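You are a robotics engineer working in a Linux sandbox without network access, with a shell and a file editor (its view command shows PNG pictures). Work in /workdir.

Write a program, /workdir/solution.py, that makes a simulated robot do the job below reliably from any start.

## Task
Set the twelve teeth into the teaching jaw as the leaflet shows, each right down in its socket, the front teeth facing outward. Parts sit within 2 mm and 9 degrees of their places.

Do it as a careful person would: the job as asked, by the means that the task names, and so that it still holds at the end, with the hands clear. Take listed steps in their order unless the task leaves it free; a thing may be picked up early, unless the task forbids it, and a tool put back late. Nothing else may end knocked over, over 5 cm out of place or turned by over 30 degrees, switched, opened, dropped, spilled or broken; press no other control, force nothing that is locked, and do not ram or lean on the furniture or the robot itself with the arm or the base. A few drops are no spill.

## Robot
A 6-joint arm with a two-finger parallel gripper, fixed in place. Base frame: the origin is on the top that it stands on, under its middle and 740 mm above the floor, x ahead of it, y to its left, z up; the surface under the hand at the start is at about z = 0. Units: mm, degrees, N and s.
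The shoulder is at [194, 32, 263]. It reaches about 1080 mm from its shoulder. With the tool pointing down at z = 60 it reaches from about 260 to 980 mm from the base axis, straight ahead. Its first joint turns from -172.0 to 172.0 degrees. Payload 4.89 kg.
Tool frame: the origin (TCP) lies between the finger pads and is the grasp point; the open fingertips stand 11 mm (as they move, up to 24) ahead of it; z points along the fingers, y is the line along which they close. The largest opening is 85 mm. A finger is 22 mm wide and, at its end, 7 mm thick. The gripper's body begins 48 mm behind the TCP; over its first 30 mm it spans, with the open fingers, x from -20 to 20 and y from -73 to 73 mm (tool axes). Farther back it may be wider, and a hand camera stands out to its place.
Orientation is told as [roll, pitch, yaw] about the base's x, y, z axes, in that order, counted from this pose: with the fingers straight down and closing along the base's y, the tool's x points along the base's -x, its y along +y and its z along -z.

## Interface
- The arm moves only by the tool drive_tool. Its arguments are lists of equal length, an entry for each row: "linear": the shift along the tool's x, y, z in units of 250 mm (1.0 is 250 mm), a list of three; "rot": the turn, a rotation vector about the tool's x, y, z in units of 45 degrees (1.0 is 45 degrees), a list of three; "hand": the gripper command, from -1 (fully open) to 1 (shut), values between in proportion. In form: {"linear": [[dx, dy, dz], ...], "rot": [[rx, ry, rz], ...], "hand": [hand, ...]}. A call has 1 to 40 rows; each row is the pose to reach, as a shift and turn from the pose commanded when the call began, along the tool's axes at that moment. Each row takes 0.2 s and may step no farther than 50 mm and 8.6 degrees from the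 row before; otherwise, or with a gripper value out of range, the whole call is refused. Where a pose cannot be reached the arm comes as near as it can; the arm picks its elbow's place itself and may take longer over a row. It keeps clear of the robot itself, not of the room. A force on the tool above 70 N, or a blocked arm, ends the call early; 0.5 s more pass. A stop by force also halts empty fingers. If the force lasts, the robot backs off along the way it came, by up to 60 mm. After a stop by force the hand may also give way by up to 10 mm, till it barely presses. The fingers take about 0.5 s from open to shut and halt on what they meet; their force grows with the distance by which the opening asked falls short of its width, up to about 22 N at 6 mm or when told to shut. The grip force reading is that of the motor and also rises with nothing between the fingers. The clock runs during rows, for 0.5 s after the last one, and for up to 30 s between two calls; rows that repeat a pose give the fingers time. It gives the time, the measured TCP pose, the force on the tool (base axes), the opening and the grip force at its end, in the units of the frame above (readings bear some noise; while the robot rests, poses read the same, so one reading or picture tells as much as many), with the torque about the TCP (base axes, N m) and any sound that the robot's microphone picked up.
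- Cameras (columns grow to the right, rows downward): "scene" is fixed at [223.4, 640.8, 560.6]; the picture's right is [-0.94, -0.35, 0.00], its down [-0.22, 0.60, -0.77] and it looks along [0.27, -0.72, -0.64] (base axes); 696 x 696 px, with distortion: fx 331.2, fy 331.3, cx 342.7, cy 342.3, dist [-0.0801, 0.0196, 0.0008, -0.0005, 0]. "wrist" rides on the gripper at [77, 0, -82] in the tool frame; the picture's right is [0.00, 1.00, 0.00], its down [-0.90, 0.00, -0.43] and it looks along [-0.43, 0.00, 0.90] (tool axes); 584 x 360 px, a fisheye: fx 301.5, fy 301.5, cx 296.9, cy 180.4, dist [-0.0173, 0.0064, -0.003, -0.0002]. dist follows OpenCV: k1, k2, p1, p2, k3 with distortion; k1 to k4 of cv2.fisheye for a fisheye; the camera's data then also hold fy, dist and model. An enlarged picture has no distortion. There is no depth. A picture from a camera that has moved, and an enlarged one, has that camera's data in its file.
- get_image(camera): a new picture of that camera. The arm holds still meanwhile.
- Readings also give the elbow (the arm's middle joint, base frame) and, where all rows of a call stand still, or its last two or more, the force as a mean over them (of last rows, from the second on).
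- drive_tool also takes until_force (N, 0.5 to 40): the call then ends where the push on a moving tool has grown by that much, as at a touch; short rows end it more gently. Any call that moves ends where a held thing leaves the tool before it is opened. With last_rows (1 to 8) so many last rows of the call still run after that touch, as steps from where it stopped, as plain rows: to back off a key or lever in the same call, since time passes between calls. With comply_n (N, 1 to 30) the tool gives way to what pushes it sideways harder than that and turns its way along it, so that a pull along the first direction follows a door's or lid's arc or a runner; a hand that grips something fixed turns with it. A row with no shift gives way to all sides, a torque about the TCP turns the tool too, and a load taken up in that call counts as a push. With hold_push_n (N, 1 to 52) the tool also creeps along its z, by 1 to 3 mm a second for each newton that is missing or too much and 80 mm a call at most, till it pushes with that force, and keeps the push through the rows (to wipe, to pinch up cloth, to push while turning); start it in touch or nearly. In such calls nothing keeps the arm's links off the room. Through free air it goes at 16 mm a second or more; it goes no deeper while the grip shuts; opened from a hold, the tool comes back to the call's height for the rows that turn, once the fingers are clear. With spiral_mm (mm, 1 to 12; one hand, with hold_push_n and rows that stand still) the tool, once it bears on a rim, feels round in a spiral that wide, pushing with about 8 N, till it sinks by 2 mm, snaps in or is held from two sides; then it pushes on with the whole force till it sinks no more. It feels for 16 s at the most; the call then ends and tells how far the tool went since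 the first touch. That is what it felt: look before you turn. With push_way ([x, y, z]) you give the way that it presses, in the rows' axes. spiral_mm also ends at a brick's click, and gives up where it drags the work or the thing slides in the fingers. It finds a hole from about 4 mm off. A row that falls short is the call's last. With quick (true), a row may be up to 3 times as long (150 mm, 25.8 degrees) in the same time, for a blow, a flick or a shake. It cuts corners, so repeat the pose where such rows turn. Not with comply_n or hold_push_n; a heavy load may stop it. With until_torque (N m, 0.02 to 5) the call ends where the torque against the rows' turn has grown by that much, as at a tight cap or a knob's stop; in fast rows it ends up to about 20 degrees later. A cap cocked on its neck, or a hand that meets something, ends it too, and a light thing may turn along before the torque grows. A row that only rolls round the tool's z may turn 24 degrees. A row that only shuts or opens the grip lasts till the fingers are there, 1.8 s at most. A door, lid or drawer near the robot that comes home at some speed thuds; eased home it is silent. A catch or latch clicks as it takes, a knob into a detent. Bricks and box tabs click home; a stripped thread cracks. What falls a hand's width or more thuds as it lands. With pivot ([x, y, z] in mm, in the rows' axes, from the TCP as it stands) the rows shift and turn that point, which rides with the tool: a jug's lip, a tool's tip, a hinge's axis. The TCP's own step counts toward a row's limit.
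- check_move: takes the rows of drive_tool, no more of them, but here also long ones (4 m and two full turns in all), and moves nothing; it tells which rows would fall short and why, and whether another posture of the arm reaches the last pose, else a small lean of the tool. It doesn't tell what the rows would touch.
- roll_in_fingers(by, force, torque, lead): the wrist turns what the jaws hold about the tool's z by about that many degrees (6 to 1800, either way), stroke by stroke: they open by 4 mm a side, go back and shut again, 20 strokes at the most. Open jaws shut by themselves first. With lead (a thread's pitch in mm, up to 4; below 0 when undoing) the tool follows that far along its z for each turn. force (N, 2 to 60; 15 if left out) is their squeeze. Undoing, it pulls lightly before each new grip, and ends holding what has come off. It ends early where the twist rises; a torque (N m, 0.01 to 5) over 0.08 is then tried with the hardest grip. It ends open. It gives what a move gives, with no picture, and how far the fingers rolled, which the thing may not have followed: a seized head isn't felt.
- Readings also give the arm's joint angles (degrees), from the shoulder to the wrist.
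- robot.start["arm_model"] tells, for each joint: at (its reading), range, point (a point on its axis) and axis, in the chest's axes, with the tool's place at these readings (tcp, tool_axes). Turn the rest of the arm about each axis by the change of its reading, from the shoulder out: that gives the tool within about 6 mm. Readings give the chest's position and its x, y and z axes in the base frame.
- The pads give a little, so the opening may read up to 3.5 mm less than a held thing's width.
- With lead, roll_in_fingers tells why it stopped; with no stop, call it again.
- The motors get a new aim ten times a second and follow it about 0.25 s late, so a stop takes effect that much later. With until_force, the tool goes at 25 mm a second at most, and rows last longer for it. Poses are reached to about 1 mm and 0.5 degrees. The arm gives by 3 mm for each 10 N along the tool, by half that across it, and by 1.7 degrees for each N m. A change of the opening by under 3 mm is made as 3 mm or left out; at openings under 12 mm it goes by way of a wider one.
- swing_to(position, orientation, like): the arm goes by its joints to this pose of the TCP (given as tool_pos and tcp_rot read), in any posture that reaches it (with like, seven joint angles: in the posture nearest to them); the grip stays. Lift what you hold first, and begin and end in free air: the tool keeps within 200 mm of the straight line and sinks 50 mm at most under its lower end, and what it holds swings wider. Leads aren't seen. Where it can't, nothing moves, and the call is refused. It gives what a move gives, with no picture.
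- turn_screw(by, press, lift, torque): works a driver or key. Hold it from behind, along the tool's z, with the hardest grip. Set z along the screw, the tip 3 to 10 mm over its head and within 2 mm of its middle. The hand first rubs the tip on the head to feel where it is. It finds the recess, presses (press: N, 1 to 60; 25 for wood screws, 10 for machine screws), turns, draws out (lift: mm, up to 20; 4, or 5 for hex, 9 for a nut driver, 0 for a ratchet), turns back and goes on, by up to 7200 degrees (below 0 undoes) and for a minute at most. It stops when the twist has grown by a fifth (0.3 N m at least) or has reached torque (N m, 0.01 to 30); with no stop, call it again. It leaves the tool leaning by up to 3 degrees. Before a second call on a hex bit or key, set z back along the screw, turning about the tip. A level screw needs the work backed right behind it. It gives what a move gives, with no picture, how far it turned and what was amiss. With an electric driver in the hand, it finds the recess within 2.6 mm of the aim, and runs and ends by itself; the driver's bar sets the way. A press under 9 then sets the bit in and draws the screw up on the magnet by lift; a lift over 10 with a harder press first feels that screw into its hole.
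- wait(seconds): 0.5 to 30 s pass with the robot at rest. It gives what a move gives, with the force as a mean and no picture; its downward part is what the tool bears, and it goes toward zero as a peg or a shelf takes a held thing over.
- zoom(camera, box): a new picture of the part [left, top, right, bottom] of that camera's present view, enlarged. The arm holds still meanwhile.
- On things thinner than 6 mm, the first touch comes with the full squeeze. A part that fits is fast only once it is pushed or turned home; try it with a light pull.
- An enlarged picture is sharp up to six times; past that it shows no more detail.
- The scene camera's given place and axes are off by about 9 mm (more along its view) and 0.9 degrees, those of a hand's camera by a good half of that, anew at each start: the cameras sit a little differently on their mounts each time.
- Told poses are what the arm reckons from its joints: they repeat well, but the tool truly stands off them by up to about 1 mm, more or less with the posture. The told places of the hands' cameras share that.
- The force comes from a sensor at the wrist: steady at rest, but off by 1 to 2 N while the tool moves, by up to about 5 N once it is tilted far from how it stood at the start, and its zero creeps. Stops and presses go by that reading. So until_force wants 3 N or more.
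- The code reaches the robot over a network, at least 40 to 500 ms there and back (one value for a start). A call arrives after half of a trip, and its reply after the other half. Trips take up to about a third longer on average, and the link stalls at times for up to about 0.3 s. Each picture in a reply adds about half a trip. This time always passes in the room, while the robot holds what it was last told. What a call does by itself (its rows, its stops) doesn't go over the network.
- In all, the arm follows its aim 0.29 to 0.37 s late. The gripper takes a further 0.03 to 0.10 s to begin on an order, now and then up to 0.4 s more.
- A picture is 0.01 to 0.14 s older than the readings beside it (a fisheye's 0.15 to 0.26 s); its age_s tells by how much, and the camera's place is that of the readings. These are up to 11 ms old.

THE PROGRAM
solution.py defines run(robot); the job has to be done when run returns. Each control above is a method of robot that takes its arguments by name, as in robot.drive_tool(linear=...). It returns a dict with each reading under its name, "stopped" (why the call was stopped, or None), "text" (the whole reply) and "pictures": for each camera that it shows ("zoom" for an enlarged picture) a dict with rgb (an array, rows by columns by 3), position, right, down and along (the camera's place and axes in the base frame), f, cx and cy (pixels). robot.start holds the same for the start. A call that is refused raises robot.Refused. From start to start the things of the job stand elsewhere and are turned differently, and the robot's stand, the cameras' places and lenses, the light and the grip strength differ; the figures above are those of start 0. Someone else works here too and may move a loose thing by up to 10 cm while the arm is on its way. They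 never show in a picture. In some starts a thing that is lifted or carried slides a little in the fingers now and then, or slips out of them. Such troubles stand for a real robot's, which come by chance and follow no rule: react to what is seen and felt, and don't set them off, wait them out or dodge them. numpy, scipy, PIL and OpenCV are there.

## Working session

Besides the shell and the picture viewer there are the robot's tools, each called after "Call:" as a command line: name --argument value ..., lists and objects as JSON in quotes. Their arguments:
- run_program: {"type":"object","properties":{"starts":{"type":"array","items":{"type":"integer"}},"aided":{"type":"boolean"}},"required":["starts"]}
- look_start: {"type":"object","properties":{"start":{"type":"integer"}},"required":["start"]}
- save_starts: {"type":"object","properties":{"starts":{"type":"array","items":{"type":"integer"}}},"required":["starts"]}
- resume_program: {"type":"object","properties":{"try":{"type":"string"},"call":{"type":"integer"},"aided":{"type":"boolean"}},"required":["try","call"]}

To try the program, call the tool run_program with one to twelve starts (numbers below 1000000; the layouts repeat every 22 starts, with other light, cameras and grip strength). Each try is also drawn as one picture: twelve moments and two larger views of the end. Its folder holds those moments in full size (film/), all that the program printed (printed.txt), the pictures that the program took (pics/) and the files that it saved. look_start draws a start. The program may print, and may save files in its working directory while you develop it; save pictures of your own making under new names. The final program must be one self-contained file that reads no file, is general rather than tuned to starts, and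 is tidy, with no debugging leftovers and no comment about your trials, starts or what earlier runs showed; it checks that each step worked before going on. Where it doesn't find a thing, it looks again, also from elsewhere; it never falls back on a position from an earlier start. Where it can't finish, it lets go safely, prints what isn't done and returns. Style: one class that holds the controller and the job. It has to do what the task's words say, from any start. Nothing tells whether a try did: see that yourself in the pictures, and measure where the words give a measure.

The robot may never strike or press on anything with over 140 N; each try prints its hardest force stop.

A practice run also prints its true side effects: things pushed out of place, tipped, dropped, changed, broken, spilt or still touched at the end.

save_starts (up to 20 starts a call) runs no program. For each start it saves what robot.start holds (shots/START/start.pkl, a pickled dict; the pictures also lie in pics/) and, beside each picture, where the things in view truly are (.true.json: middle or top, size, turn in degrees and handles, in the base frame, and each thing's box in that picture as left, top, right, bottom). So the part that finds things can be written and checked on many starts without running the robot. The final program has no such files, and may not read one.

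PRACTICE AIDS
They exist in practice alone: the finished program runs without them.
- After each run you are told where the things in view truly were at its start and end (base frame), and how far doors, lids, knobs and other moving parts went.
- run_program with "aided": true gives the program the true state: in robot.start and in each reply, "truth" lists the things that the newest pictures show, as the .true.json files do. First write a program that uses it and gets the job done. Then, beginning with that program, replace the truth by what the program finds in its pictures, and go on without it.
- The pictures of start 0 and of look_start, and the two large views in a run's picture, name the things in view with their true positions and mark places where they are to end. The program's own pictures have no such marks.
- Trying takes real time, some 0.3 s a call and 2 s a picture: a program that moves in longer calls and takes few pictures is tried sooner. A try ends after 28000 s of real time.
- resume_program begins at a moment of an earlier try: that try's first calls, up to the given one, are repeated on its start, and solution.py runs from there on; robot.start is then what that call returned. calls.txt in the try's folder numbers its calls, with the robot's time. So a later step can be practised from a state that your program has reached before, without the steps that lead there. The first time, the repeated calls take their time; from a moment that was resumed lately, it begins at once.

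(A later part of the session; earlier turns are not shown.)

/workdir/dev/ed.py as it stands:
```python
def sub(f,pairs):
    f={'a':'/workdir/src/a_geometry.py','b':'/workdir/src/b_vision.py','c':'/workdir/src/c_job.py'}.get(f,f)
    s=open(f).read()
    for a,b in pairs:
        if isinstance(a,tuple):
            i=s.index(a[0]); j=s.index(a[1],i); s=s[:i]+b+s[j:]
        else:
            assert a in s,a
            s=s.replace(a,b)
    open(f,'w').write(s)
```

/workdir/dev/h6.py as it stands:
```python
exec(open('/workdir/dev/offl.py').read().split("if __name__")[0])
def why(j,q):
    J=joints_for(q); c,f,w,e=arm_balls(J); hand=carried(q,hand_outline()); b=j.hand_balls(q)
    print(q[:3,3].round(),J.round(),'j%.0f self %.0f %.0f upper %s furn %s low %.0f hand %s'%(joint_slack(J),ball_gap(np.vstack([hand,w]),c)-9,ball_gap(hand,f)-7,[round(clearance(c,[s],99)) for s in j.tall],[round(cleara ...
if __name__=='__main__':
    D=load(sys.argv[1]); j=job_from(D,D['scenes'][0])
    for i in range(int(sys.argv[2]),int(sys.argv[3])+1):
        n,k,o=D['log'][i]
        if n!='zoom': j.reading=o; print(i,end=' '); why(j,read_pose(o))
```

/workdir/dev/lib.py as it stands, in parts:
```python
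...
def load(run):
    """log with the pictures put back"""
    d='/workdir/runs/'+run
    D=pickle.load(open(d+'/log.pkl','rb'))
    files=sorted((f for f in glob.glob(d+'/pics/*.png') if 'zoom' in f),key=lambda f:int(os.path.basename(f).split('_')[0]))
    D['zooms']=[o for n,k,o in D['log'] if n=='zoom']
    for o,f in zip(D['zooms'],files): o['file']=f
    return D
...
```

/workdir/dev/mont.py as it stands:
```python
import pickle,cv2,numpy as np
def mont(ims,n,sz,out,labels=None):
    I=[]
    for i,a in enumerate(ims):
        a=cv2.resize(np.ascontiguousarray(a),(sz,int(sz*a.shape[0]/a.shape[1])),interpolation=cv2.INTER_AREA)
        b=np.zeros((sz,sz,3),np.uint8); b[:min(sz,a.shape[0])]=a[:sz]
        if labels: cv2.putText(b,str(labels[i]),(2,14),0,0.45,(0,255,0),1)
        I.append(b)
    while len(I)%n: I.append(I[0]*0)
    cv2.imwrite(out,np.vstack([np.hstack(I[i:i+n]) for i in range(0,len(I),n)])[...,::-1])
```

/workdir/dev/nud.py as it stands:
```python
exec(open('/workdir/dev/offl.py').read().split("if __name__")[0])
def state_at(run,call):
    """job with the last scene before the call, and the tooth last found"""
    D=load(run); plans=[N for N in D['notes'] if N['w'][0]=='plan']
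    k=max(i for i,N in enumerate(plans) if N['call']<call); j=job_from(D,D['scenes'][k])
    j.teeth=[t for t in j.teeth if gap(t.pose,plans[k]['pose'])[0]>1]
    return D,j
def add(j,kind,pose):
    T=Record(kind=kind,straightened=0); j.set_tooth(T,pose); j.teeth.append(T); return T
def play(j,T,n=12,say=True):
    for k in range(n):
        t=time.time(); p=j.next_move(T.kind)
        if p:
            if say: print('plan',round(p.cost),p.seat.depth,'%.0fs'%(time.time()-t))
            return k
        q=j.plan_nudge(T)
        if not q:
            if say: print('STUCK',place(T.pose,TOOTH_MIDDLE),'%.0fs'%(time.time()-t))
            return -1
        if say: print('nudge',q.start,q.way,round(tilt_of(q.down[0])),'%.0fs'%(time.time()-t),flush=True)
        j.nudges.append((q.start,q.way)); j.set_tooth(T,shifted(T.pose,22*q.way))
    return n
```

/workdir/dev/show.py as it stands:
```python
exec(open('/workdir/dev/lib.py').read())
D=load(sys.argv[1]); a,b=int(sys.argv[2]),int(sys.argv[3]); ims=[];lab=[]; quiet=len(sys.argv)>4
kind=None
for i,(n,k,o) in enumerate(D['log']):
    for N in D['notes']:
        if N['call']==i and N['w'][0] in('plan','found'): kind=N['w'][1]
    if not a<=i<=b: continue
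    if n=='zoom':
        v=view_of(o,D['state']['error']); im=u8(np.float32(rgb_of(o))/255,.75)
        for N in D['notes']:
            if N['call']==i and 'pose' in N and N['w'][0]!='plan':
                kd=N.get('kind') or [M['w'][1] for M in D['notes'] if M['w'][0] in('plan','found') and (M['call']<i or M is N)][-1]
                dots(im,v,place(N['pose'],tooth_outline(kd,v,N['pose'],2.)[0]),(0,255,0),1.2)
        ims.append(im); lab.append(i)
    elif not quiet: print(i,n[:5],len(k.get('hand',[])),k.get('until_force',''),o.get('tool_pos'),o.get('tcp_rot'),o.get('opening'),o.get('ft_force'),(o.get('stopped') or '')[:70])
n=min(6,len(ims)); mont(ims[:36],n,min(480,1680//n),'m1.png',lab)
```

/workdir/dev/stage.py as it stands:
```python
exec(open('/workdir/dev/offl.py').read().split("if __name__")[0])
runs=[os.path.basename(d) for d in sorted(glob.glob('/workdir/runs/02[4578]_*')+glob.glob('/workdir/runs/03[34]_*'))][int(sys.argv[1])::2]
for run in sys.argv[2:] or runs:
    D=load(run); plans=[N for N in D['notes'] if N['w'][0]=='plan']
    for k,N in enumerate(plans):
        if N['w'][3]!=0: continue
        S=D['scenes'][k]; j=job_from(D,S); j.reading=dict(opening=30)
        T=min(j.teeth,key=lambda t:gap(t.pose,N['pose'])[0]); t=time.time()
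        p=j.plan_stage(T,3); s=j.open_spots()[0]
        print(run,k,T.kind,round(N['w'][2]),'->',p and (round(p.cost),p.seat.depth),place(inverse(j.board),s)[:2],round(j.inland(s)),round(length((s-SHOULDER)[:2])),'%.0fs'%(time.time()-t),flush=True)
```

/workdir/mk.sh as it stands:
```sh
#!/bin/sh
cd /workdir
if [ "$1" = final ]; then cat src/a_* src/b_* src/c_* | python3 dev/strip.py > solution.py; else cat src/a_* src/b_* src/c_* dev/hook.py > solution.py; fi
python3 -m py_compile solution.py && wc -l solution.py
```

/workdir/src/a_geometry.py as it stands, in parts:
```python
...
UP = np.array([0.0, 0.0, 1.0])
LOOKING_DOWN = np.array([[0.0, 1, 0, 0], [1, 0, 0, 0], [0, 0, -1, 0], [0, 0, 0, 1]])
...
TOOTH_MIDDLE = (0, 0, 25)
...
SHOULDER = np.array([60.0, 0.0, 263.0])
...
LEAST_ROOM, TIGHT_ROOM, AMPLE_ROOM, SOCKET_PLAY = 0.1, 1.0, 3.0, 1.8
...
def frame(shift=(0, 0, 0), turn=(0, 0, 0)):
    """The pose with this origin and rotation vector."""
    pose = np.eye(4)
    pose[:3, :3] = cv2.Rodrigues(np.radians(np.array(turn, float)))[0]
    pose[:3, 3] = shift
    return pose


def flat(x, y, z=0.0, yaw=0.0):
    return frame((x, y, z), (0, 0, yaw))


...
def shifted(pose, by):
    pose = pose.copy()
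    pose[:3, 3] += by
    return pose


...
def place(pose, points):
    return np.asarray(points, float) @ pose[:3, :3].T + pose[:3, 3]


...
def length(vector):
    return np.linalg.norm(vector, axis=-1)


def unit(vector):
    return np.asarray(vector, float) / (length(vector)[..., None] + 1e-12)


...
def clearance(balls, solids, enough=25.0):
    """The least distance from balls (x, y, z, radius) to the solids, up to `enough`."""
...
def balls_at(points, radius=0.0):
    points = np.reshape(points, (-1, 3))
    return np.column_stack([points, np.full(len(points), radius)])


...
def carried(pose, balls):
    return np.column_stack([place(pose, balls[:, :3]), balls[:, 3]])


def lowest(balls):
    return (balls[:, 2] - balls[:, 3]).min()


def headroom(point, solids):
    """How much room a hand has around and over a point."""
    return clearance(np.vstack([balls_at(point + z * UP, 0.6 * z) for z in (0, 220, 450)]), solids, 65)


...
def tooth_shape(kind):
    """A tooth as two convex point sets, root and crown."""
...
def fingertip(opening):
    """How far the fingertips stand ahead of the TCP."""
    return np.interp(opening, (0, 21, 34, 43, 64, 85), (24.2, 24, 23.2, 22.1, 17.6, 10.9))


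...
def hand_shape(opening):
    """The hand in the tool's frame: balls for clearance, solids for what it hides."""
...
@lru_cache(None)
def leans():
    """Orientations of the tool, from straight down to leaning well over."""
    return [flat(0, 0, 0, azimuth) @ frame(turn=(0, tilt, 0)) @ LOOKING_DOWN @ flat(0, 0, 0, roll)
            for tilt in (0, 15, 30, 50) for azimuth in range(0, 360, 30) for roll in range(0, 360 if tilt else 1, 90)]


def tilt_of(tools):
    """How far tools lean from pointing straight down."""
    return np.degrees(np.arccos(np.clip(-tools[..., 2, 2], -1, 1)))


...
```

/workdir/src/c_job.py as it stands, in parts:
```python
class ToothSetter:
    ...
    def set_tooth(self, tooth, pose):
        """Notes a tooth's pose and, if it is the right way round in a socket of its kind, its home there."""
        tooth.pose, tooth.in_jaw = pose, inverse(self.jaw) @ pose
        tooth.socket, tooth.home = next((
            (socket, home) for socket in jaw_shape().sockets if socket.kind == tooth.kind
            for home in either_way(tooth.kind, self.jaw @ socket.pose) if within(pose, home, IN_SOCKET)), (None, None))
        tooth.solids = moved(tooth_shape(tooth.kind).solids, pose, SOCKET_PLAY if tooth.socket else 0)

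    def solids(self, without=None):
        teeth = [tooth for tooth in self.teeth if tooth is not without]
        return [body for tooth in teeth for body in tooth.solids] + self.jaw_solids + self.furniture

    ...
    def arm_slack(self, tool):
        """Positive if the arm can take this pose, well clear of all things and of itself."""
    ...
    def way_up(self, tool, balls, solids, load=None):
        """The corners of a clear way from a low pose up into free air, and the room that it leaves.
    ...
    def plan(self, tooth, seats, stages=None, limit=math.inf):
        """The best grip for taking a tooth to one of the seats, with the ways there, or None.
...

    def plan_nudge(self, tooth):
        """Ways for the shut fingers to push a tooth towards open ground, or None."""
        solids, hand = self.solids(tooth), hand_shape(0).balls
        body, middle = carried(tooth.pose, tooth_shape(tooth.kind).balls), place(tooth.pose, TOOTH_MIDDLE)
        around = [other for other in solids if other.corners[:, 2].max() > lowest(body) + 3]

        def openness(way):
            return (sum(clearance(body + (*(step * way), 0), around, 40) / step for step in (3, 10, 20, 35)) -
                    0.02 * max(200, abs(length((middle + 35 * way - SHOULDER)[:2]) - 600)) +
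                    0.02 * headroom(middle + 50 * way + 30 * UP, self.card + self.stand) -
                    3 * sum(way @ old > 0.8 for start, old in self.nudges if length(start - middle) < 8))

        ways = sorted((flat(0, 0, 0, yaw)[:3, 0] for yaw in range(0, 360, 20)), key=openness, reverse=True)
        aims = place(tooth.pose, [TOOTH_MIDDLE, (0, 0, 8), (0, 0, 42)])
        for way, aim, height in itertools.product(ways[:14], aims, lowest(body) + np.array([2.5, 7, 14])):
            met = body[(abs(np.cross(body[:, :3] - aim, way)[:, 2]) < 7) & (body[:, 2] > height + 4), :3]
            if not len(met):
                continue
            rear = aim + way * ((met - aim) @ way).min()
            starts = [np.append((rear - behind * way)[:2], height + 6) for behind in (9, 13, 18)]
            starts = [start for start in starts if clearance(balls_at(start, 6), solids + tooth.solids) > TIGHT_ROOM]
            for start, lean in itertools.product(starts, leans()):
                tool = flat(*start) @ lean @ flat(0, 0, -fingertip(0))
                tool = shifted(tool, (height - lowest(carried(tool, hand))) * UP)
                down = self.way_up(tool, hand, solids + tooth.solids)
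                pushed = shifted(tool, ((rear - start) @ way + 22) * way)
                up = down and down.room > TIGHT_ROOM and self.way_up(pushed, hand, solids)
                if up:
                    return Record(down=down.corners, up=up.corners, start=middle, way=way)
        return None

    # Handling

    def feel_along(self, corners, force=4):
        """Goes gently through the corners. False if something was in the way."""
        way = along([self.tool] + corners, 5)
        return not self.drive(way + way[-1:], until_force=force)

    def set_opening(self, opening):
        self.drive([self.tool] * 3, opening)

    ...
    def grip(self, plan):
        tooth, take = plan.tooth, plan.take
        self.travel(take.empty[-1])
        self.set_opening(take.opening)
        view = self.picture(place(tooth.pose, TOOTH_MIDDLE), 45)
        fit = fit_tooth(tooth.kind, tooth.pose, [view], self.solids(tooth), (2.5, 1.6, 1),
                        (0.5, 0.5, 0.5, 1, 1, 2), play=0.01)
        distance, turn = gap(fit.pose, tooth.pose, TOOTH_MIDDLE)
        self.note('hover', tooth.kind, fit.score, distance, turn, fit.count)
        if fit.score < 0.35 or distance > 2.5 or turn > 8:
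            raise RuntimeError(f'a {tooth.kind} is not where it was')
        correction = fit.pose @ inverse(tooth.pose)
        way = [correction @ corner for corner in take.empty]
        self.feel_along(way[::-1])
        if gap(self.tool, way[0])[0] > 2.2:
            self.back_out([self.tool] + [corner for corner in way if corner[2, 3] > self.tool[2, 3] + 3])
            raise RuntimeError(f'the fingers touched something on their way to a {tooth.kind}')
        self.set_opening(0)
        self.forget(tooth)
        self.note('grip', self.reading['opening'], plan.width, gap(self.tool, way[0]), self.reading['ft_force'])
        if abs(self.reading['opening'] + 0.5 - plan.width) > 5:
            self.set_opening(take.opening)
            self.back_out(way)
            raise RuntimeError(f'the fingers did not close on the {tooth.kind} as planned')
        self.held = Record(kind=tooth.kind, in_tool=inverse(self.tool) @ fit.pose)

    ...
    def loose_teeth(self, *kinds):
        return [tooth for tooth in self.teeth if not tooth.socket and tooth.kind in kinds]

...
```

View /workdir/m1.png

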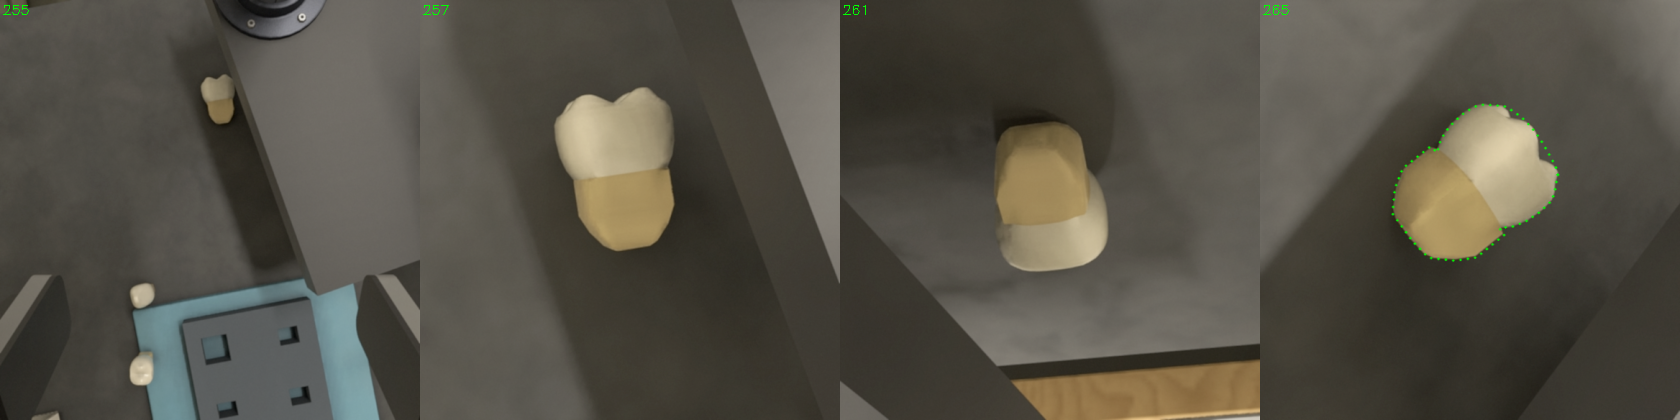

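View /workdir/runs/034_start212/film.png

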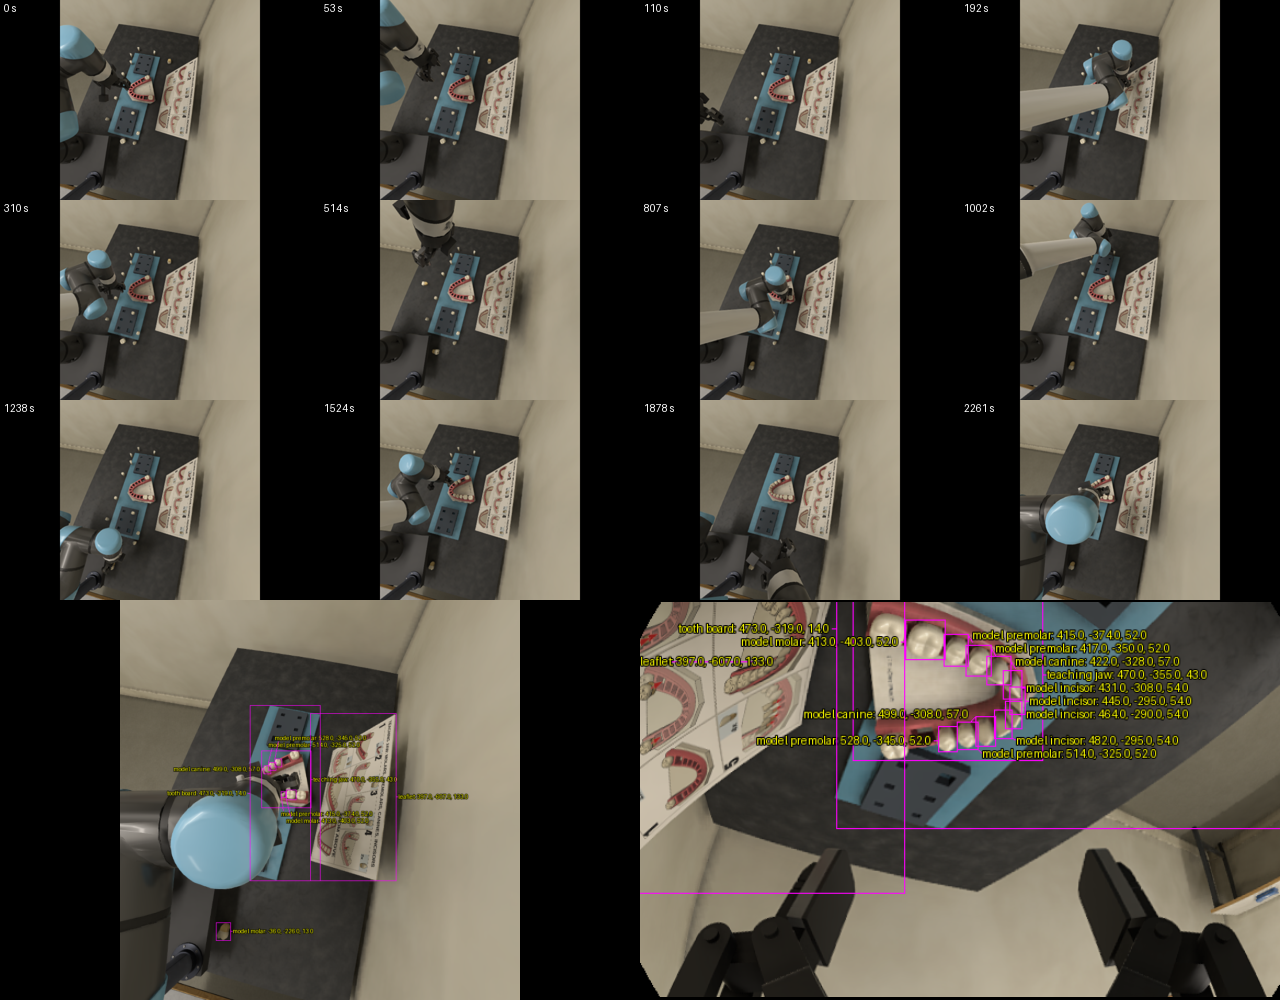

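```bash
cd /workdir && export OMP_NUM_THREADS=1; python3 - <<'EOF'
exec(open('/workdir/dev/nud.py').read())
exec('def why'+open('/workdir/dev/h6.py').read().split('def why')[1].split('if __name')[0])
D,j=state_at('034_start212',290); T=j.loose_teeth('molar')[0]
hand=hand_shape(0).balls; solids=j.solids()
for st in ((-72,-222,8),(-60,-195,8),(-70,-235,8)):
  print(st)
  for tilt in (20,30,40,50,60,70):
    out=[]
    for az in range(0,360,15):
        best=None
        for roll in range(0,360,30):
            tool=flat(*st)@flat(0,0,0,az)@frame(turn=(0,tilt,0))@LOOKING_DOWN@flat(0,0,0,roll)@flat(0,0,-fingertip(0))
            tool=shifted(tool,(2.5-lowest(carried(tool,hand)))*UP)
            if j.arm_slack(tool)>0:
                c=clearance(carried(tool,hand),solids)
                w=c>0 and j.way_up(tool,hand,solids)
                out.append((az,roll,round(c),bool(w)))
    print(tilt,len(out),sorted({o[0] for o in out}),[o for o in out if o[3]], 'nowayup',len([o for o in out if o[2]>0 and not o[3]]))
EOF
```

```text
(-72, -222, 8)
20 0 [] [] nowayup 0
30 0 [] [] nowayup 0
40 0 [] [] nowayup 0
50 0 [] [] nowayup 0
60 5 [330] [] nowayup 0
70 16 [300, 315, 330] [(315, 180, 3, True)] nowayup 0
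(-60, -195, 8)
20 0 [] [] nowayup 0
30 0 [] [] nowayup 0
40 0 [] [] nowayup 0
50 0 [] [] nowayup 0
60 0 [] [] nowayup 0
70 10 [300, 315] [] nowayup 0
(-70, -235, 8)
20 0 [] [] nowayup 0
30 0 [] [] nowayup 0
40 0 [] [] nowayup 0
50 0 [] [] nowayup 0
60 11 [315, 330] [] nowayup 0
70 17 [300, 315, 330] [(300, 150, 1, True), (300, 210, 3, True), (300, 330, 1, True), (315, 0, 3, True), (315, 30, 3, True), (315, 90, 3, True), (315, 180, 3, True), (315, 210, 3, True)] nowayup 3
```

```bash
cd /workdir && python3 - <<'EOF'
exec(open('dev/ed.py').read())
sub('a',[("""            for tilt in (0, 15, 30, 50) for azimuth in range(0, 360, 30) for roll in range(0, 360 if tilt else 1, 90)]""",
"""            for tilt, step in ((0, 30), (15, 30), (30, 30), (50, 15), (70, 15))
            for azimuth in range(0, 360, step) for roll in range(0, 360 if tilt else 1, 90)]""")])
sub('c',[('''        aims = place(tooth.pose, [TOOTH_MIDDLE, (0, 0, 8), (0, 0, 42)])
''','''        aims = place(tooth.pose, [TOOTH_MIDDLE, (0, 0, 8), (0, 0, 42)])
        stances = [lean @ flat(0, 0, -fingertip(0)) for lean in leans()]
        stances = [stance for stance in stances if self.arm_slack(shifted(stance, middle)) > 0]
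'''),
('''            for start, lean in itertools.product(starts, leans()):
                tool = flat(*start) @ lean @ flat(0, 0, -fingertip(0))
                tool = shifted(tool, (height - lowest(carried(tool, hand))) * UP)
''','''            for start, stance in itertools.product(starts, stances):
                tool = shifted(stance, (*start[:2], height - lowest(carried(stance, hand))))
''')])
EOF
export OMP_NUM_THREADS=1; python3 - <<'EOF'
exec(open('/workdir/dev/nud.py').read())
D,j=state_at('034_start212',290); T=j.loose_teeth('molar')[0]; play(j,T)
EOF
```

```text
nudge [ -40.52 -225.08   13.87] [ 0.17 -0.98  0.  ] 70 6s
nudge [ -36.7  -246.75   13.87] [ 0.17 -0.98  0.  ] 70 5s
nudge [ -32.88 -268.41   13.87] [ 0.17 -0.98  0.  ] 70 5s
plan 149 0 16s
```

```bash
cd /workdir; python3 dev/harness.py 034_start212 4 'j.fill("molar")'
```

```text
1870 solution.py
```

Call:
resume_program --try "034_start212" --call 265 --aided true

```text
start 212: the program ran to its end; ended at 1992 s after 393 calls; force stops 0; side effects: none; picture: runs/035_start212/film.png
truly, at the start (base frame, mm): teaching jaw middle [470.0, -355.0, 43.0], turned -166.0 degrees; model incisor middle [844.0, -293.0, 24.0], turned -84.0 degrees; model incisor middle [810.0, -431.0, 24.0], turned 56.0 degrees; model incisor middle [778.0, -241.0, 24.0], turned -115.0 degrees; model incisor middle [696.0, -255.0, 36.0], turned 111.0 degrees; model canine middle [250.0, -151.0, 27.0], turned -23.0 degrees; model canine middle [115.0, -357.0, 27.0], turned -5.0 degrees; model premolar middle [302.0, -328.0, 34.0], turned 171.0 degrees; model premolar middle [596.0, -205.0, 22.0], turned -56.0 degrees; model premolar middle [402.0, -186.0, 22.0], turned -103.0 degrees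; model premolar middle [177.0, -377.0, 34.0], turned 71.0 degrees; model molar middle [741.0, -557.0, 22.0], turned -172.0 degrees; model molar middle [119.0, -281.0, 22.0], turned 121.0 degrees; tooth board middle [473.0, -319.0, 14.0], turned 171.0 degrees; leaflet middle [397.0, -607.0, 133.0], turned 172.0 degrees
truly, at the end (base frame, mm): teaching jaw middle [470.0, -355.0, 43.0], turned -166.0 degrees; model incisor middle [844.0, -293.0, 24.0], turned -84.0 degrees; model incisor middle [810.0, -431.0, 24.0], turned 56.0 degrees; model incisor middle [778.0, -241.0, 24.0], turned -115.0 degrees; model incisor middle [696.0, -255.0, 36.0], turned 111.0 degrees; model canine middle [250.0, -151.0, 27.0], turned -23.0 degrees; model canine middle [115.0, -357.0, 27.0], turned -5.0 degrees; model premolar middle [302.0, -328.0, 34.0], turned 171.0 degrees; model premolar middle [596.0, -205.0, 22.0], turned -56.0 degrees; model premolar middle [402.0, -186.0, 22.0], turned -103.0 degrees; model premolar middle [177.0, -377.0, 34.0], turned 71.0 degrees; model molar middle [412.0, -403.0, 52.0], turned 88.0 degrees; model molar middle [20.0, -204.0, 13.0], turned 59.0 degrees
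Not done, not right in their sockets: molar, premolar, premolar, premolar, premolar, canine, canine, incisor, 
cpu 149 seated 1
```

```bash
cd /workdir && cut -c1-170 runs/035_start212/notes.txt; python3 - <<'EOF'
exec(open('/workdir/dev/lib.py').read())
D=load('035_start212')
for N in D['notes']:
    if N['w'][0] in('found',): print(N['call'],place(N['pose'],TOOTH_MIDDLE),N['pose'][:3,2])
EOF
```

```text
1 plan molar 73.11 16 32.30 45.30 62.88
5 hover molar 0.72 0.53 0.86 138.00
8 grip 31.90 32.30 (0.58 0.30) (-0.70 2.80 0.80)
11 slid 0.70 (1.01 1.80)
11 held 0.62 0.62 124.00 (0.29 -0.35 -0.49) (0.28 0.01 0.22)
11 hole 0.88 78.00 (-0.18 0.72 -0.00)
13 slid 0.71 (0.50 1.68)
13 held 0.69 0.69 125.00 (0.20 -0.17 -0.24) (0.14 0.31 -0.03)
14 sink (-0.21 0.02 -0.34) None (1.00 -0.30 0.40)
20 check 0.81 (0.82 0.80) (0.03 -0.31 -0.08) (0.28 0.37 -0.09)
20 plan molar 11.80 socket 30.40 43.40 0.47
23 hover molar 0.92 0.32 0.33 102.00
25 grip 30.00 30.40 (0.82 0.30) (0.50 1.30 3.50)
28 slid 0.76 (0.53 1.74)
28 held 0.70 0.70 121.00 (-0.12 -0.35 -0.09) (0.20 0.78 0.05)
28 jaw 0.93 114.00 (-0.40 -0.27 0.00) 0.01
30 slid 0.79 (1.50 1.44)
30 held 0.76 0.76 123.00 (-0.09 -0.07 -0.09) (0.03 -0.17 -0.12)
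31 sink (-0.18 0.18 -0.04) None (-0.40 0.90 2.50)
37 jaw 0.78 139.00 (0.24 0.07 -0.00) -0.11
37 check 0.83 (0.92 0.73) (0.08 -0.22 -0.00) (-0.04 -0.50 -0.08)
37 nudge (-16.91 -223.73 47.79) (-11.52 -254.26 47.79) 70.00
59 found molar 0.68 0.15 3
59 nudge (-17.56 -224.88 47.95) (-33.06 -251.73 47.95) 70.00
83 found molar 0.68 0.14 3
83 nudge (-65.69 -248.08 37.21) (-25.69 -248.08 37.21) 70.00
103 found molar 0.68 0.13 3
103 nudge (13.97 -209.27 36.58) (7.02 -248.66 36.58) 70.00
126 found molar 0.70 0.20 3
126 nudge (-1.63 -239.08 47.60) (-7.01 -269.61 47.60) 70.00
150 found molar 0.69 0.21 3
150 nudge (-2.80 -239.34 47.90) (-26.54 -259.27 47.90) 70.00
175 found molar 0.69 0.20 3
175 nudge (-51.77 -265.42 25.25) (-18.88 -253.45 25.25) 70.00
196 found molar 0.76 0.26 3
196 nudge (-29.29 -253.87 25.41) (1.71 -253.87 25.41) 70.00
218 found molar 0.72 0.19 3
218 nudge (23.56 -221.80 47.99) (18.18 -252.33 47.99) 70.00
240 found molar 0.71 0.14 3
240 nudge (-29.31 -244.81 25.57) (5.69 -244.81 25.57) 70.00
259 found molar 0.71 0.20 3
259 nudge (-17.52 -238.63 25.53) (17.48 -238.63 25.53) 70.00
282 found molar 0.71 0.16 3
303 found incisor 0.88 0.42 3
314 found premolar 0.78 0.31 3
322 found canine 0.87 0.33 3
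331 found canine 0.87 0.41 3
340 found incisor 0.85 0.49 3
348 found incisor 0.81 0.44 3
359 found premolar 0.85 0.42 3
367 found premolar 0.87 0.39 3
375 found incisor 0.87 0.40 3
382 found premolar 0.90 0.39 3
392 found molar 0.75 0.15 3
393 PRINT Not done, not right in their sockets: molar, premolar, premolar, premolar, premolar, canine, canine, incisor, incisor, incisor, incisor.
59 [ -40.46 -225.15   14.02] [-0.97  0.19  0.14]
83 [ -40.39 -225.17   14.2 ] [-0.97  0.19  0.14]
103 [ -13.71 -215.76   13.47] [-0.99 -0.01  0.16]
126 [ -26.34 -231.99   13.7 ] [-0.87  0.47  0.14]
150 [ -26.23 -232.1    13.98] [-0.87  0.47  0.14]
175 [ -26.35 -232.06   13.74] [-0.87  0.47  0.14]
196 [  -9.88 -220.55   13.95] [-0.73  0.67  0.13]
218 [  -1.22 -214.81   14.09] [-0.87  0.47  0.14]
240 [  -1.21 -214.91   14.07] [-0.87  0.47  0.14]
259 [   9.09 -207.73   14.04] [-0.84  0.53  0.13]
282 [  16.81 -201.88   13.8 ] [-0.85  0.51  0.15]
303 [ 776.94 -242.02   24.99] [0. 0. 1.]
314 [ 176.55 -377.03   37.21] [ 0. -0.  1.]
322 [ 114.07 -357.3    25.55] [0.   0.01 1.  ]
331 [ 249.71 -151.27   25.44] [-0.    0.01  1.  ]
340 [ 843.94 -294.02   24.96] [ 0. -0.  1.]
348 [ 809.25 -431.5    25.06] [-0.  0.  1.]
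359 [ 401.09 -185.81   25.28] [-0. -0.  1.]
367 [ 595.38 -205.44   24.93] [0. 0. 1.]
375 [ 695.99 -255.6    37.36] [0. 0. 1.]
382 [ 301.94 -327.82   36.75] [ 0. -0.  1.]
392 [  16.76 -202.07   13.93] [-0.84  0.52  0.15]
```

```bash
cd /workdir && python3 dev/show.py 035_start212 38 52 | cut -c1-200 | head -14;  python3 dev/show.py 035_start212 60 76 | cut -c1-200 | head -14; python3 dev/show.py 035_start212 104 118 | cut -c1-200 | head -14; python3 dev/show.py 035_start212 127 142 | cut -c1-200 | head -12; cat dev/rows.py
```

```text
38 drive 19  [30.5, -305.5, 139.9] [-70.1, 0.0, -150.1] 36.0 [2.1, 0.8, -2.9] 
39 drive 3  [30.5, -305.5, 139.8] [-70.1, 0.0, -150.1] 0.0 [2.4, 0.4, -2.6] 
40 drive 20 4 [14.5, -277.5, 70.7] [-70.1, 0.0, -150.1] 0.0 [2.4, 1.3, -2.1] 
41 drive 16 4 [-17.6, -224.4, 48.0] [-70.1, 0.0, -150.1] 0.0 [1.7, 1.5, -2.8] 
42 drive 8 4 [-10.7, -254.2, 48.2] [-70.1, 0.0, -150.0] 0.0 [1.4, 1.5, -2.1] 
43 drive 15  [10.7, -289.6, 138.9] [-69.9, 0.0, -149.6] 0.0 [1.4, 1.0, -2.7] 
44 drive 1 15 [10.5, -289.9, 141.0] [-69.9, 0.0, -149.6] 0.0 [1.7, 1.2, -3.4] 
45 drive 20  [25.1, -248.5, 249.3] [-25.2, 43.4, -70.6] 0.0 [0.3, 1.7, -0.8] 
46 drive 20  [14.2, -229.9, 305.6] [0.9, 25.4, 0.5] 0.0 [-0.5, 1.8, 0.3] 
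47 drive 2  [14.0, -228.9, 305.6] [0.3, 25.4, 0.7] 0.0 [0.0, 2.6, -0.2] 
48 drive 3  [14.0, -228.9, 305.6] [0.3, 25.4, 0.7] 85.2 [0.2, 2.4, 0.0] 
50 drive 16  [24.6, -263.4, 171.7] [16.0, 32.1, 7.8] 85.2 [-0.3, 1.9, -0.2] 
52 drive 20  [46.5, -265.7, 156.1] [-30.8, 11.5, -91.6] 85.2 [-0.3, 1.9, -0.2] 
60 drive 20  [19.5, -312.0, 145.8] [19.7, 45.3, -27.5] 85.2 [1.0, 0.4, -1.5] 
61 drive 20  [26.9, -307.3, 140.4] [-62.6, 22.7, -137.9] 85.2 [1.1, 1.3, -2.0] 
62 drive 9  [29.2, -306.6, 139.3] [-69.9, 0.1, -150.2] 85.2 [2.0, 0.6, -3.0] 
63 drive 3  [29.7, -306.6, 139.2] [-69.9, 0.1, -150.2] 0.0 [1.8, 1.2, -2.7] 
64 drive 20 4 [13.1, -278.4, 70.5] [-69.9, 0.1, -150.2] 0.0 [2.1, 0.9, -2.3] 
65 drive 16 4 [-17.4, -225.5, 48.5] [-70.2, -0.3, -149.7] 0.0 [2.5, 1.1, -2.6] 
66 drive 8 4 [-32.7, -251.6, 47.9] [-69.9, 0.1, -150.2] 0.0 [1.5, 1.3, -2.7] 
67 drive 19  [13.7, -333.5, 139.1] [-69.9, 0.1, -150.2] 0.0 [2.5, 1.0, -3.0] 
68 drive 1 15 [13.9, -333.4, 140.0] [-69.9, 0.1, -150.2] 0.0 [1.8, 1.4, -3.7] 
69 drive 20  [27.1, -268.1, 245.7] [-26.4, 43.5, -73.4] 0.0 [-0.4, 1.6, -1.4] 
70 drive 20  [16.5, -227.9, 307.7] [2.5, 27.4, 0.1] 0.0 [0.2, 1.7, 0.6] 
71 drive 3  [13.6, -229.6, 305.9] [0.6, 25.4, 0.7] 0.0 [-0.3, 2.0, 0.3] 
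72 drive 3  [13.6, -229.6, 305.9] [0.6, 25.5, 0.7] 85.2 [-0.3, 2.3, 0.3] 
74 drive 16  [25.0, -264.1, 171.4] [15.5, 32.0, 7.8] 85.2 [-0.8, 2.4, -0.3] 
104 drive 20  [60.0, -321.3, 172.4] [-50.6, -34.3, 170.1] 85.2 [1.5, 0.4, -1.7] 
105 drive 20  [43.5, -305.0, 129.4] [-51.0, 52.7, -132.1] 85.2 [1.5, 0.4, -2.6] 
106 drive 8  [38.6, -300.1, 115.8] [0.7, 70.1, -74.5] 85.2 [2.9, 0.6, -3.1] 
107 drive 3  [38.6, -300.1, 115.7] [0.6, 70.1, -74.5] 0.0 [3.2, 0.9, -3.0] 
108 drive 20 4 [26.9, -259.1, 55.6] [0.6, 70.1, -74.5] 0.0 [2.2, -0.6, -3.4] 
109 drive 13 4 [14.1, -209.5, 37.1] [-1.1, 69.7, -76.1] 0.0 [2.3, 0.4, -3.1] 
110 drive 9 4 [7.3, -248.5, 35.4] [0.7, 70.2, -74.5] 0.0 [2.1, 0.7, -3.1] 
111 drive 18  [31.7, -339.2, 115.6] [0.7, 70.1, -74.5] 0.0 [1.8, -0.5, -3.7] 
112 drive 1 15 [31.8, -339.2, 118.2] [0.7, 70.1, -74.5] 0.0 [2.1, 0.1, -3.3] 
113 drive 20  [58.1, -272.6, 280.9] [30.8, 26.2, 33.6] 0.0 [-0.5, 3.1, -0.6] 
114 drive 11  [47.2, -271.9, 298.6] [13.7, 17.4, 45.4] 0.0 [-1.0, 1.8, -0.5] 
115 drive 3  [47.2, -271.9, 298.5] [13.7, 17.4, 45.4] 85.2 [-0.8, 1.7, -0.7] 
117 drive 15  [37.7, -276.1, 172.0] [15.9, 31.8, 8.1] 85.2 [-0.2, 1.9, 0.4] 
127 drive 20  [17.9, -323.8, 143.3] [20.2, 44.3, -33.0] 85.2 [1.2, 1.1, -0.5] 
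128 drive 20  [21.9, -328.7, 139.6] [-61.9, 23.6, -150.9] 85.2 [1.6, 0.6, -3.5] 
129 drive 9  [22.8, -329.2, 138.9] [-70.2, 0.1, -164.8] 85.2 [2.4, 0.2, -3.9] 
130 drive 3  [22.8, -329.2, 138.9] [-70.2, 0.1, -164.8] 0.0 [2.6, 0.4, -3.9] 
131 drive 20 4 [14.3, -299.2, 69.9] [-69.7, 0.0, -165.3] 0.0 [1.9, -0.1, -4.0] 
132 drive 15 4 [-1.6, -238.8, 47.6] [-70.2, 0.1, -164.8] 0.0 [1.8, -0.7, -3.7] 
133 drive 8 4 [-7.3, -269.9, 47.8] [-69.8, 0.0, -165.2] 0.0 [2.2, 1.0, -3.2] 
134 drive 19  [16.9, -360.0, 139.4] [-69.7, 0.0, -165.2] 0.0 [1.3, -0.7, -3.4] 
135 drive 1 15 [16.9, -360.2, 140.4] [-69.8, 0.0, -165.2] 0.0 [1.8, -0.5, -4.0] 
136 drive 20  [25.4, -293.6, 219.6] [-56.1, 50.0, -132.0] 0.0 [1.9, 0.0, -2.7] 
137 drive 20  [34.7, -238.8, 288.0] [15.2, 36.0, -9.7] 0.0 [-0.3, 1.1, -0.7] 
138 drive 16  [23.3, -233.6, 306.2] [0.3, 25.4, 20.4] 0.0 [-1.3, 1.5, -0.2] 
exec(open('/workdir/dev/h6.py').read().split("\nif __name__")[0])
D=load(sys.argv[1]); j=job_from(D,D['scenes'][0] if D['scenes'] else D['state'])
for i in map(int,sys.argv[2:]):
    n,k,o=D['log'][i]; p=[a for a in D['log'][:i] if 'tool_pos' in a[2]][-1][2]; S=read_pose(p); j.reading=o
    r=int(o['stopped'].split()[3].strip(':')); print(i,'row',r,'of',len(k['hand']))
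    for a in range(max(0,r-3),min(r+1,len(k['hand']))):
        q=S@frame(np.array(k['linear'][a])*250,np.array(k['rot'][a])*45); b=j.hand_balls(q); w=np.vstack(arm_balls(joints_for(q))[1:])
        B=carried(inverse(j.board),b); W=carried(inverse(j.board),w)
        print('  ',a+1,q[:3,3].round(),joints_for(q).round(),'hand y %.0f arm y %.0f leaflet %.0f %.0f'%((B[:,1]+B[:,3]).max(),(W[:,1]+W[:,3]).max(),clearance(b,j.tall[-1:],99),clearance(w,j.tall[-1:],99)))
    print('   end',o['tool_pos'],o['joint angles'] if 'joint angles' in o else '')
```

```bash
cd /workdir && python3 - <<'EOF'
exec(open('dev/ed.py').read())
sub('c',[(('    def plan_nudge(self, tooth):','    # Handling'),'''    def ways_out(self, tooth):
        """Level directions in which to shift a tooth, those towards open ground and not yet tried first."""
        body, middle = carried(tooth.pose, tooth_shape(tooth.kind).balls), place(tooth.pose, TOOTH_MIDDLE)
        around = [other for other in self.solids(tooth) if other.corners[:, 2].max() > lowest(body) + 3]

        def openness(way):
            return (sum(clearance(body + (*(step * way), 0), around, 40) / step for step in (3, 10, 20, 35)) -
                    0.02 * max(200, abs(length((middle + 35 * way - SHOULDER)[:2]) - 600)) +
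                    0.02 * headroom(middle + 50 * way + 30 * UP, self.card + self.stand) -
                    3 * sum(way @ old > 0.8 for start, old in self.nudges if length(start - middle) < 8))

        return sorted((flat(0, 0, 0, yaw)[:3, 0] for yaw in range(0, 360, 20)), key=openness, reverse=True)

    def draws(self, tooth, ways, stances):
        """Tool poses with the open fingers on both sides of a tooth, each with the opening and the shift to make."""
        body, middle = carried(tooth.pose, tooth_shape(tooth.kind).balls), place(tooth.pose, TOOTH_MIDDLE)
        for way, stance in itertools.product(ways, stances):
            opening = 2 * abs((body[:, :3] - middle) @ stance[:3, 1]).max() + 8
            height = lowest(body) + 2.5 - lowest(carried(stance, hand_shape(0).balls))
            if abs(stance[2, 1]) < 0.1 and height < middle[2] + 4:
                yield shifted(stance, (*(middle + 10 * stance[:3, 2])[:2], height)), opening, 60 * way

    def pushes(self, tooth, ways, stances):
        """Tool poses with the shut fingers behind a tooth, each with the opening and the shift to make."""
        body, solids = carried(tooth.pose, tooth_shape(tooth.kind).balls), self.solids()
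        aims = place(tooth.pose, [TOOTH_MIDDLE, (0, 0, 8), (0, 0, 42)])
        for way, aim, height in itertools.product(ways, aims, lowest(body) + np.array([2.5, 7, 14])):
            met = body[(abs(np.cross(body[:, :3] - aim, way)[:, 2]) < 7) & (body[:, 2] > height + 4), :3]
            for behind in (9, 13, 18) if len(met) else ():
                x, y, _ = aim + way * (((met - aim) @ way).min() - behind)
                if clearance(balls_at((x, y, height + 6), 6), solids) > TIGHT_ROOM:
                    for stance in stances:
                        tool = shifted(stance, (x, y, height - lowest(carried(stance, hand_shape(0).balls))))
                        yield tool, 0, (behind + 22) * way

    def plan_nudge(self, tooth):
        """Ways for the fingers to draw or push a tooth towards open ground, or None."""
        solids, middle, ways = self.solids(tooth), place(tooth.pose, TOOTH_MIDDLE), self.ways_out(tooth)
        usable = [stance for stance in stances() if self.arm_slack(shifted(stance, middle)) > 0]
        options = self.pushes(tooth, ways[:14], usable)
        if all(length(start - middle) > 8 for start, _ in self.nudges) and headroom(middle, self.stand) < 30:
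            options = itertools.chain(self.draws(tooth, ways[:5], usable), options)
        for tool, opening, shift in options:
            hand = hand_shape(round(opening)).balls
            down = self.way_up(tool, hand, solids + tooth.solids)
            up = down and down.room > TIGHT_ROOM and self.way_up(shifted(tool, shift), hand, solids)
            if up:
                return Record(down=down.corners, up=up.corners, opening=opening, start=middle, way=unit(shift))
        return None

'''),
('''        self.set_opening(0)
        if self.feel_along(plan.down[::-1]):
            self.feel_along(plan.up[:1])
''','''        self.set_opening(plan.opening)
        if self.feel_along(plan.down[::-1]):
            self.set_opening(0)
            self.feel_along(plan.up[:1])
            self.set_opening(plan.opening)
''')])
sub('a',[(('def leans():','def tilt_of('),'''def stances():
    """Tool poses, from upright to leaning well over, with the shut fingertips at the origin and little below them."""
    tools = [flat(0, 0, 0, azimuth) @ frame(turn=(0, tilt, 0)) @ LOOKING_DOWN @ flat(0, 0, -fingertip(0), roll)
             for tilt, step in ((0, 30), (15, 30), (30, 30), (45, 15), (60, 15), (70, 15))
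             for azimuth in range(0, 360, step) for roll in range(0, 360 if tilt else 1, 90)]
    return [tool for tool in tools if lowest(carried(tool, hand_shape(0).balls)) > -15]


''')])
EOF
sed -i 's/def draws(self, tooth, ways, stances)/def draws(self, tooth, ways, usable)/; s/def pushes(self, tooth, ways, stances)/def pushes(self, tooth, ways, usable)/; s/itertools.product(ways, stances)/itertools.product(ways, usable)/; s/for stance in stances:/for stance in usable:/' src/c_job.py
sed -i "s/print('nudge',q.start,q.way,/print('nudge',q.start,q.way,round(q.opening),/; s/shifted(T.pose,22\*q.way)/shifted(T.pose,(60 if q.opening else 22)*q.way)/" dev/nud.py
export OMP_NUM_THREADS=1; python3 - <<'EOF' &
exec(open('/workdir/dev/nud.py').read())
D,j=state_at('034_start212',290); T=j.loose_teeth('molar')[0]; play(j,T)
EOF
python3 - <<'EOF' > /tmp/o2
exec(open('/workdir/dev/nud.py').read())
D,j=state_at('034_start212',290); T=j.loose_teeth('molar')[0]; j.set_tooth(T,[N for N in load('035_start212')['notes'] if N['w'][0]=='found'][-1]['pose']); play(j,T)
EOF
wait; cat /tmp/o2
```

```text
STUCK [ -40.52 -225.08   13.87] 6s
STUCK [  16.76 -202.07   13.93] 9s
```

```bash
cd /workdir && export OMP_NUM_THREADS=1; python3 - <<'EOF'
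exec(open('/workdir/dev/nud.py').read())
D,j=state_at('034_start212',290); T=j.loose_teeth('molar')[0]
for pose in (T.pose,[N for N in load('035_start212')['notes'] if N['w'][0]=='found'][-1]['pose']):
    j.set_tooth(T,pose); middle=place(pose,TOOTH_MIDDLE); ways=j.ways_out(T)
    us=[s for s in stances() if j.arm_slack(shifted(s,middle))>0]; print(len(stances()),len(us),np.array(ways[:5])[:,:2].tolist())
    for tool,op,sh in j.draws(T,ways[:1],us):
        h=carried(tool,hand_shape(round(op)).balls)
        print(round(tilt_of(tool)),tool[:3,2],tool[2,0].round(1),round(op),tool[:3,3],'plinth %.1f tooth %.1f all %.1f arm %.1f'%(clearance(h,j.stand),clearance(h,T.solids),clearance(h,j.solids(T)),j.arm_slack(tool)),bool(j.way_up(tool,hand_shape(round(op)).balls,j.solids())))
EOF
```

```text
228 0 [[0.17364817766692997, -0.9848077530122081], [-0.17364817766693033, -0.9848077530122079], [0.5000000000000001, -0.8660254037844386], [-0.5000000000000004, -0.8660254037844384], [0.7660444431189778, -0.6427876096865396]]
228 5 [[0.5000000000000001, -0.8660254037844386], [0.7660444431189778, -0.6427876096865396], [0.17364817766692997, -0.9848077530122081], [0.9396926207859084, -0.3420201433256686], [-0.17364817766693033, -0.9848077530122079]]
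45 [-0.5   0.5  -0.71] -0.7 44 [  23.86 -209.17   26.87] plinth -28.3 tooth 3.6 all -28.3 arm 1.1 False
45 [-0.5   0.5  -0.71] 0.7 44 [  23.86 -209.17   26.87] plinth -28.3 tooth 3.6 all -28.3 arm 1.1 False
60 [-0.61  0.61 -0.5 ] 0.9 44 [  25.45 -210.77   23.61] plinth -10.0 tooth 3.6 all -10.0 arm 5.2 False
```

```bash
cd /workdir && sed -i 's/(45, 15), (60, 15), (70, 15))/(45, 15), (57, 10), (68, 10))/' src/a_geometry.py; export OMP_NUM_THREADS=1; python3 - <<'EOF'
exec(open('/workdir/dev/nud.py').read())
D,j=state_at('034_start212',290); T=j.loose_teeth('molar')[0]
for pose in (T.pose,[N for N in load('035_start212')['notes'] if N['w'][0]=='found'][-1]['pose']):
    j.set_tooth(T,pose); middle=place(pose,TOOTH_MIDDLE); ways=j.ways_out(T)
    us=[s for s in stances() if j.arm_slack(shifted(s,middle))>0]; print(len(stances()),len(us))
    for tool,op,sh in j.draws(T,ways[:1],us):
        h=carried(tool,hand_shape(round(op)).balls)
        print(round(tilt_of(tool)),tool[:3,2],tool[2,0].round(1),round(op),tool[:3,3],'plinth %.1f tooth %.1f all %.1f arm %.1f'%(clearance(h,j.stand),clearance(h,T.solids),clearance(h,j.solids(T)),j.arm_slack(tool)),bool(j.way_up(tool,hand_shape(round(op)).balls,j.solids())))
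    play(j,T)
EOF
```

```text
348 6
68 [-0.32  0.87 -0.37] 0.9 57 [ -36.02 -237.45   21.52] plinth 23.2 tooth 4.1 all 2.0 arm 2.1 False
68 [-0.46  0.8  -0.37] 0.9 54 [ -33.94 -236.48   21.52] plinth 19.9 tooth 4.5 all 2.0 arm 8.1 True
nudge [ -40.52 -225.08   13.87] [ 0.17 -0.98  0.  ] 54 68 6s
plan 190 0 15s
348 14
45 [-0.5   0.5  -0.71] -0.7 44 [  23.86 -209.17   26.87] plinth -28.3 tooth 3.6 all -28.3 arm 1.1 False
45 [-0.5   0.5  -0.71] 0.7 44 [  23.86 -209.17   26.87] plinth -28.3 tooth 3.6 all -28.3 arm 1.1 False
57 [-0.42  0.73 -0.54] 0.8 47 [  22.71 -212.38   24.38] plinth -4.2 tooth 3.8 all -4.2 arm 8.9 False
57 [-0.54  0.64 -0.54] 0.8 45 [  24.41 -211.19   24.38] plinth -13.2 tooth 3.6 all -13.2 arm 10.0 False
57 [-0.64  0.54 -0.54] 0.8 43 [  25.88 -209.73   24.38] plinth -15.6 tooth 3.8 all -15.6 arm 0.2 False
68 [-0.16  0.91 -0.37] 0.9 53 [  19.04 -215.04   21.64] plinth 16.8 tooth 4.1 all 2.1 arm 4.4 False
nudge [  16.76 -202.07   13.93] [0.94 0.34 0.  ] 0 68 8s
nudge [  37.43 -194.55   13.93] [0.94 0.34 0.  ] 0 57 9s
nudge [  58.1  -187.02   13.93] [-1.  0.  0.] 0 57 21s
nudge [  36.1  -187.02   13.93] [-1.  0.  0.] 0 57 15s
nudge [  14.1  -187.02   13.93] [0.77 0.64 0.  ] 0 68 8s
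STUCK [  30.96 -172.88   13.93] 8s
```

```bash
cd /workdir && export OMP_NUM_THREADS=1; python3 - <<'EOF'
exec(open('/workdir/dev/nud.py').read())
exec('def why'+open('/workdir/dev/h6.py').read().split('def why')[1].split('if __name')[0])
D,j=state_at('034_start212',290); T=j.loose_teeth('molar')[0]
pose=[N for N in load('035_start212')['notes'] if N['w'][0]=='found'][-1]['pose']
j.set_tooth(T,pose); middle=place(pose,TOOTH_MIDDLE); ways=j.ways_out(T); j.reading=dict(opening=50)
for tool,op,sh in j.draws(T,ways[:1],stances()):
    if tilt_of(tool)>60 and tool[1,2]>.6 and tool[0,2]<.1:
        why(j,tool); why(j,shifted(tool@flat(0,0,-100),60*UP))
EOF
```

```text
[  17. -215.   22.] [-113.   41.  124.   99.  111.   -9.] j32 self 195 63 upper [99, 99, 99, 99] furn [3, 99, 77, 99, 97, 87, 30, 99, 99, 99] low -88 hand [75, 99, 19, 99, 67, 59, 2, 99, 99, 99]
[  17. -308.  119.] [-109.   34.  108.   76.  108.   -7.] j48 self 218 72 upper [99, 99, 99, 99] furn [-7, 99, 99, 99, 99, 99, 99, 47, 99, 99] low 10 hand [99, 99, 62, 99, 99, 99, 99, 99, 99, 99]
[  19. -215.   22.] [-108.   41.  125.  101.  116.  -11.] j31 self 197 51 upper [99, 99, 99, 99] furn [19, 99, 75, 99, 74, 65, 30, 99, 99, 98] low -88 hand [82, 99, 17, 99, 56, 49, 2, 99, 99, 99]
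[  35. -306.  119.] [-103.   34.  110.   77.  111.   -9.] j46 self 217 63 upper [99, 99, 99, 99] furn [15, 99, 99, 99, 99, 99, 99, 99, 99, 69] low 10 hand [99, 99, 56, 99, 99, 99, 99, 99, 99, 99]
[  21. -214.   22.] [-103.   41.  127.  103.  120.  -14.] j29 self 193 39 upper [99, 99, 99, 99] furn [34, 99, 68, 99, 52, 46, 30, 99, 99, 81] low -88 hand [85, 99, 14, 99, 48, 43, 2, 99, 99, 99]
[  53. -302.  119.] [-97.  33. 112.  79. 115. -11.] j44 self 215 53 upper [99, 99, 99, 99] furn [36, 99, 99, 99, 99, 99, 99, 99, 99, 30] low 10 hand [99, 99, 48, 99, 98, 91, 99, 99, 99, 99]
[  23. -213.   22.] [-98.  40. 129. 107. 125. -17.] j27 self 183 26 upper [99, 99, 99, 99] furn [52, 99, 57, 99, 34, 33, 30, 99, 99, 72] low -88 hand [88, 99, 10, 99, 35, 26, 2, 99, 99, 99]
[  70. -294.  119.] [-91.  32. 114.  81. 119. -13.] j42 self 211 43 upper [99, 99, 99, 99] furn [56, 99, 99, 99, 99, 99, 99, 99, 99, 32] low 10 hand [99, 99, 37, 99, 87, 88, 99, 99, 99, 99]
[  25. -212.   22.] [-94.  40. 132. 111. 130. -20.] j24 self 170 13 upper [99, 99, 99, 99] furn [69, 99, 43, 99, 18, 24, 30, 99, 99, 82] low -88 hand [91, 99, 2, 99, 22, 10, 2, 99, 99, 99]
[  85. -283.  119.] [-86.  30. 118.  84. 123. -15.] j38 self 203 33 upper [99, 99, 99, 99] furn [72, 99, 99, 99, 99, 99, 99, 99, 99, 69] low 10 hand [99, 99, 25, 99, 75, 88, 99, 99, 99, 99]
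```

```bash
cd /workdir && python3 dev/harness.py 034_start212 4 'j.fill("molar")'
```

```text
1891 solution.py
```

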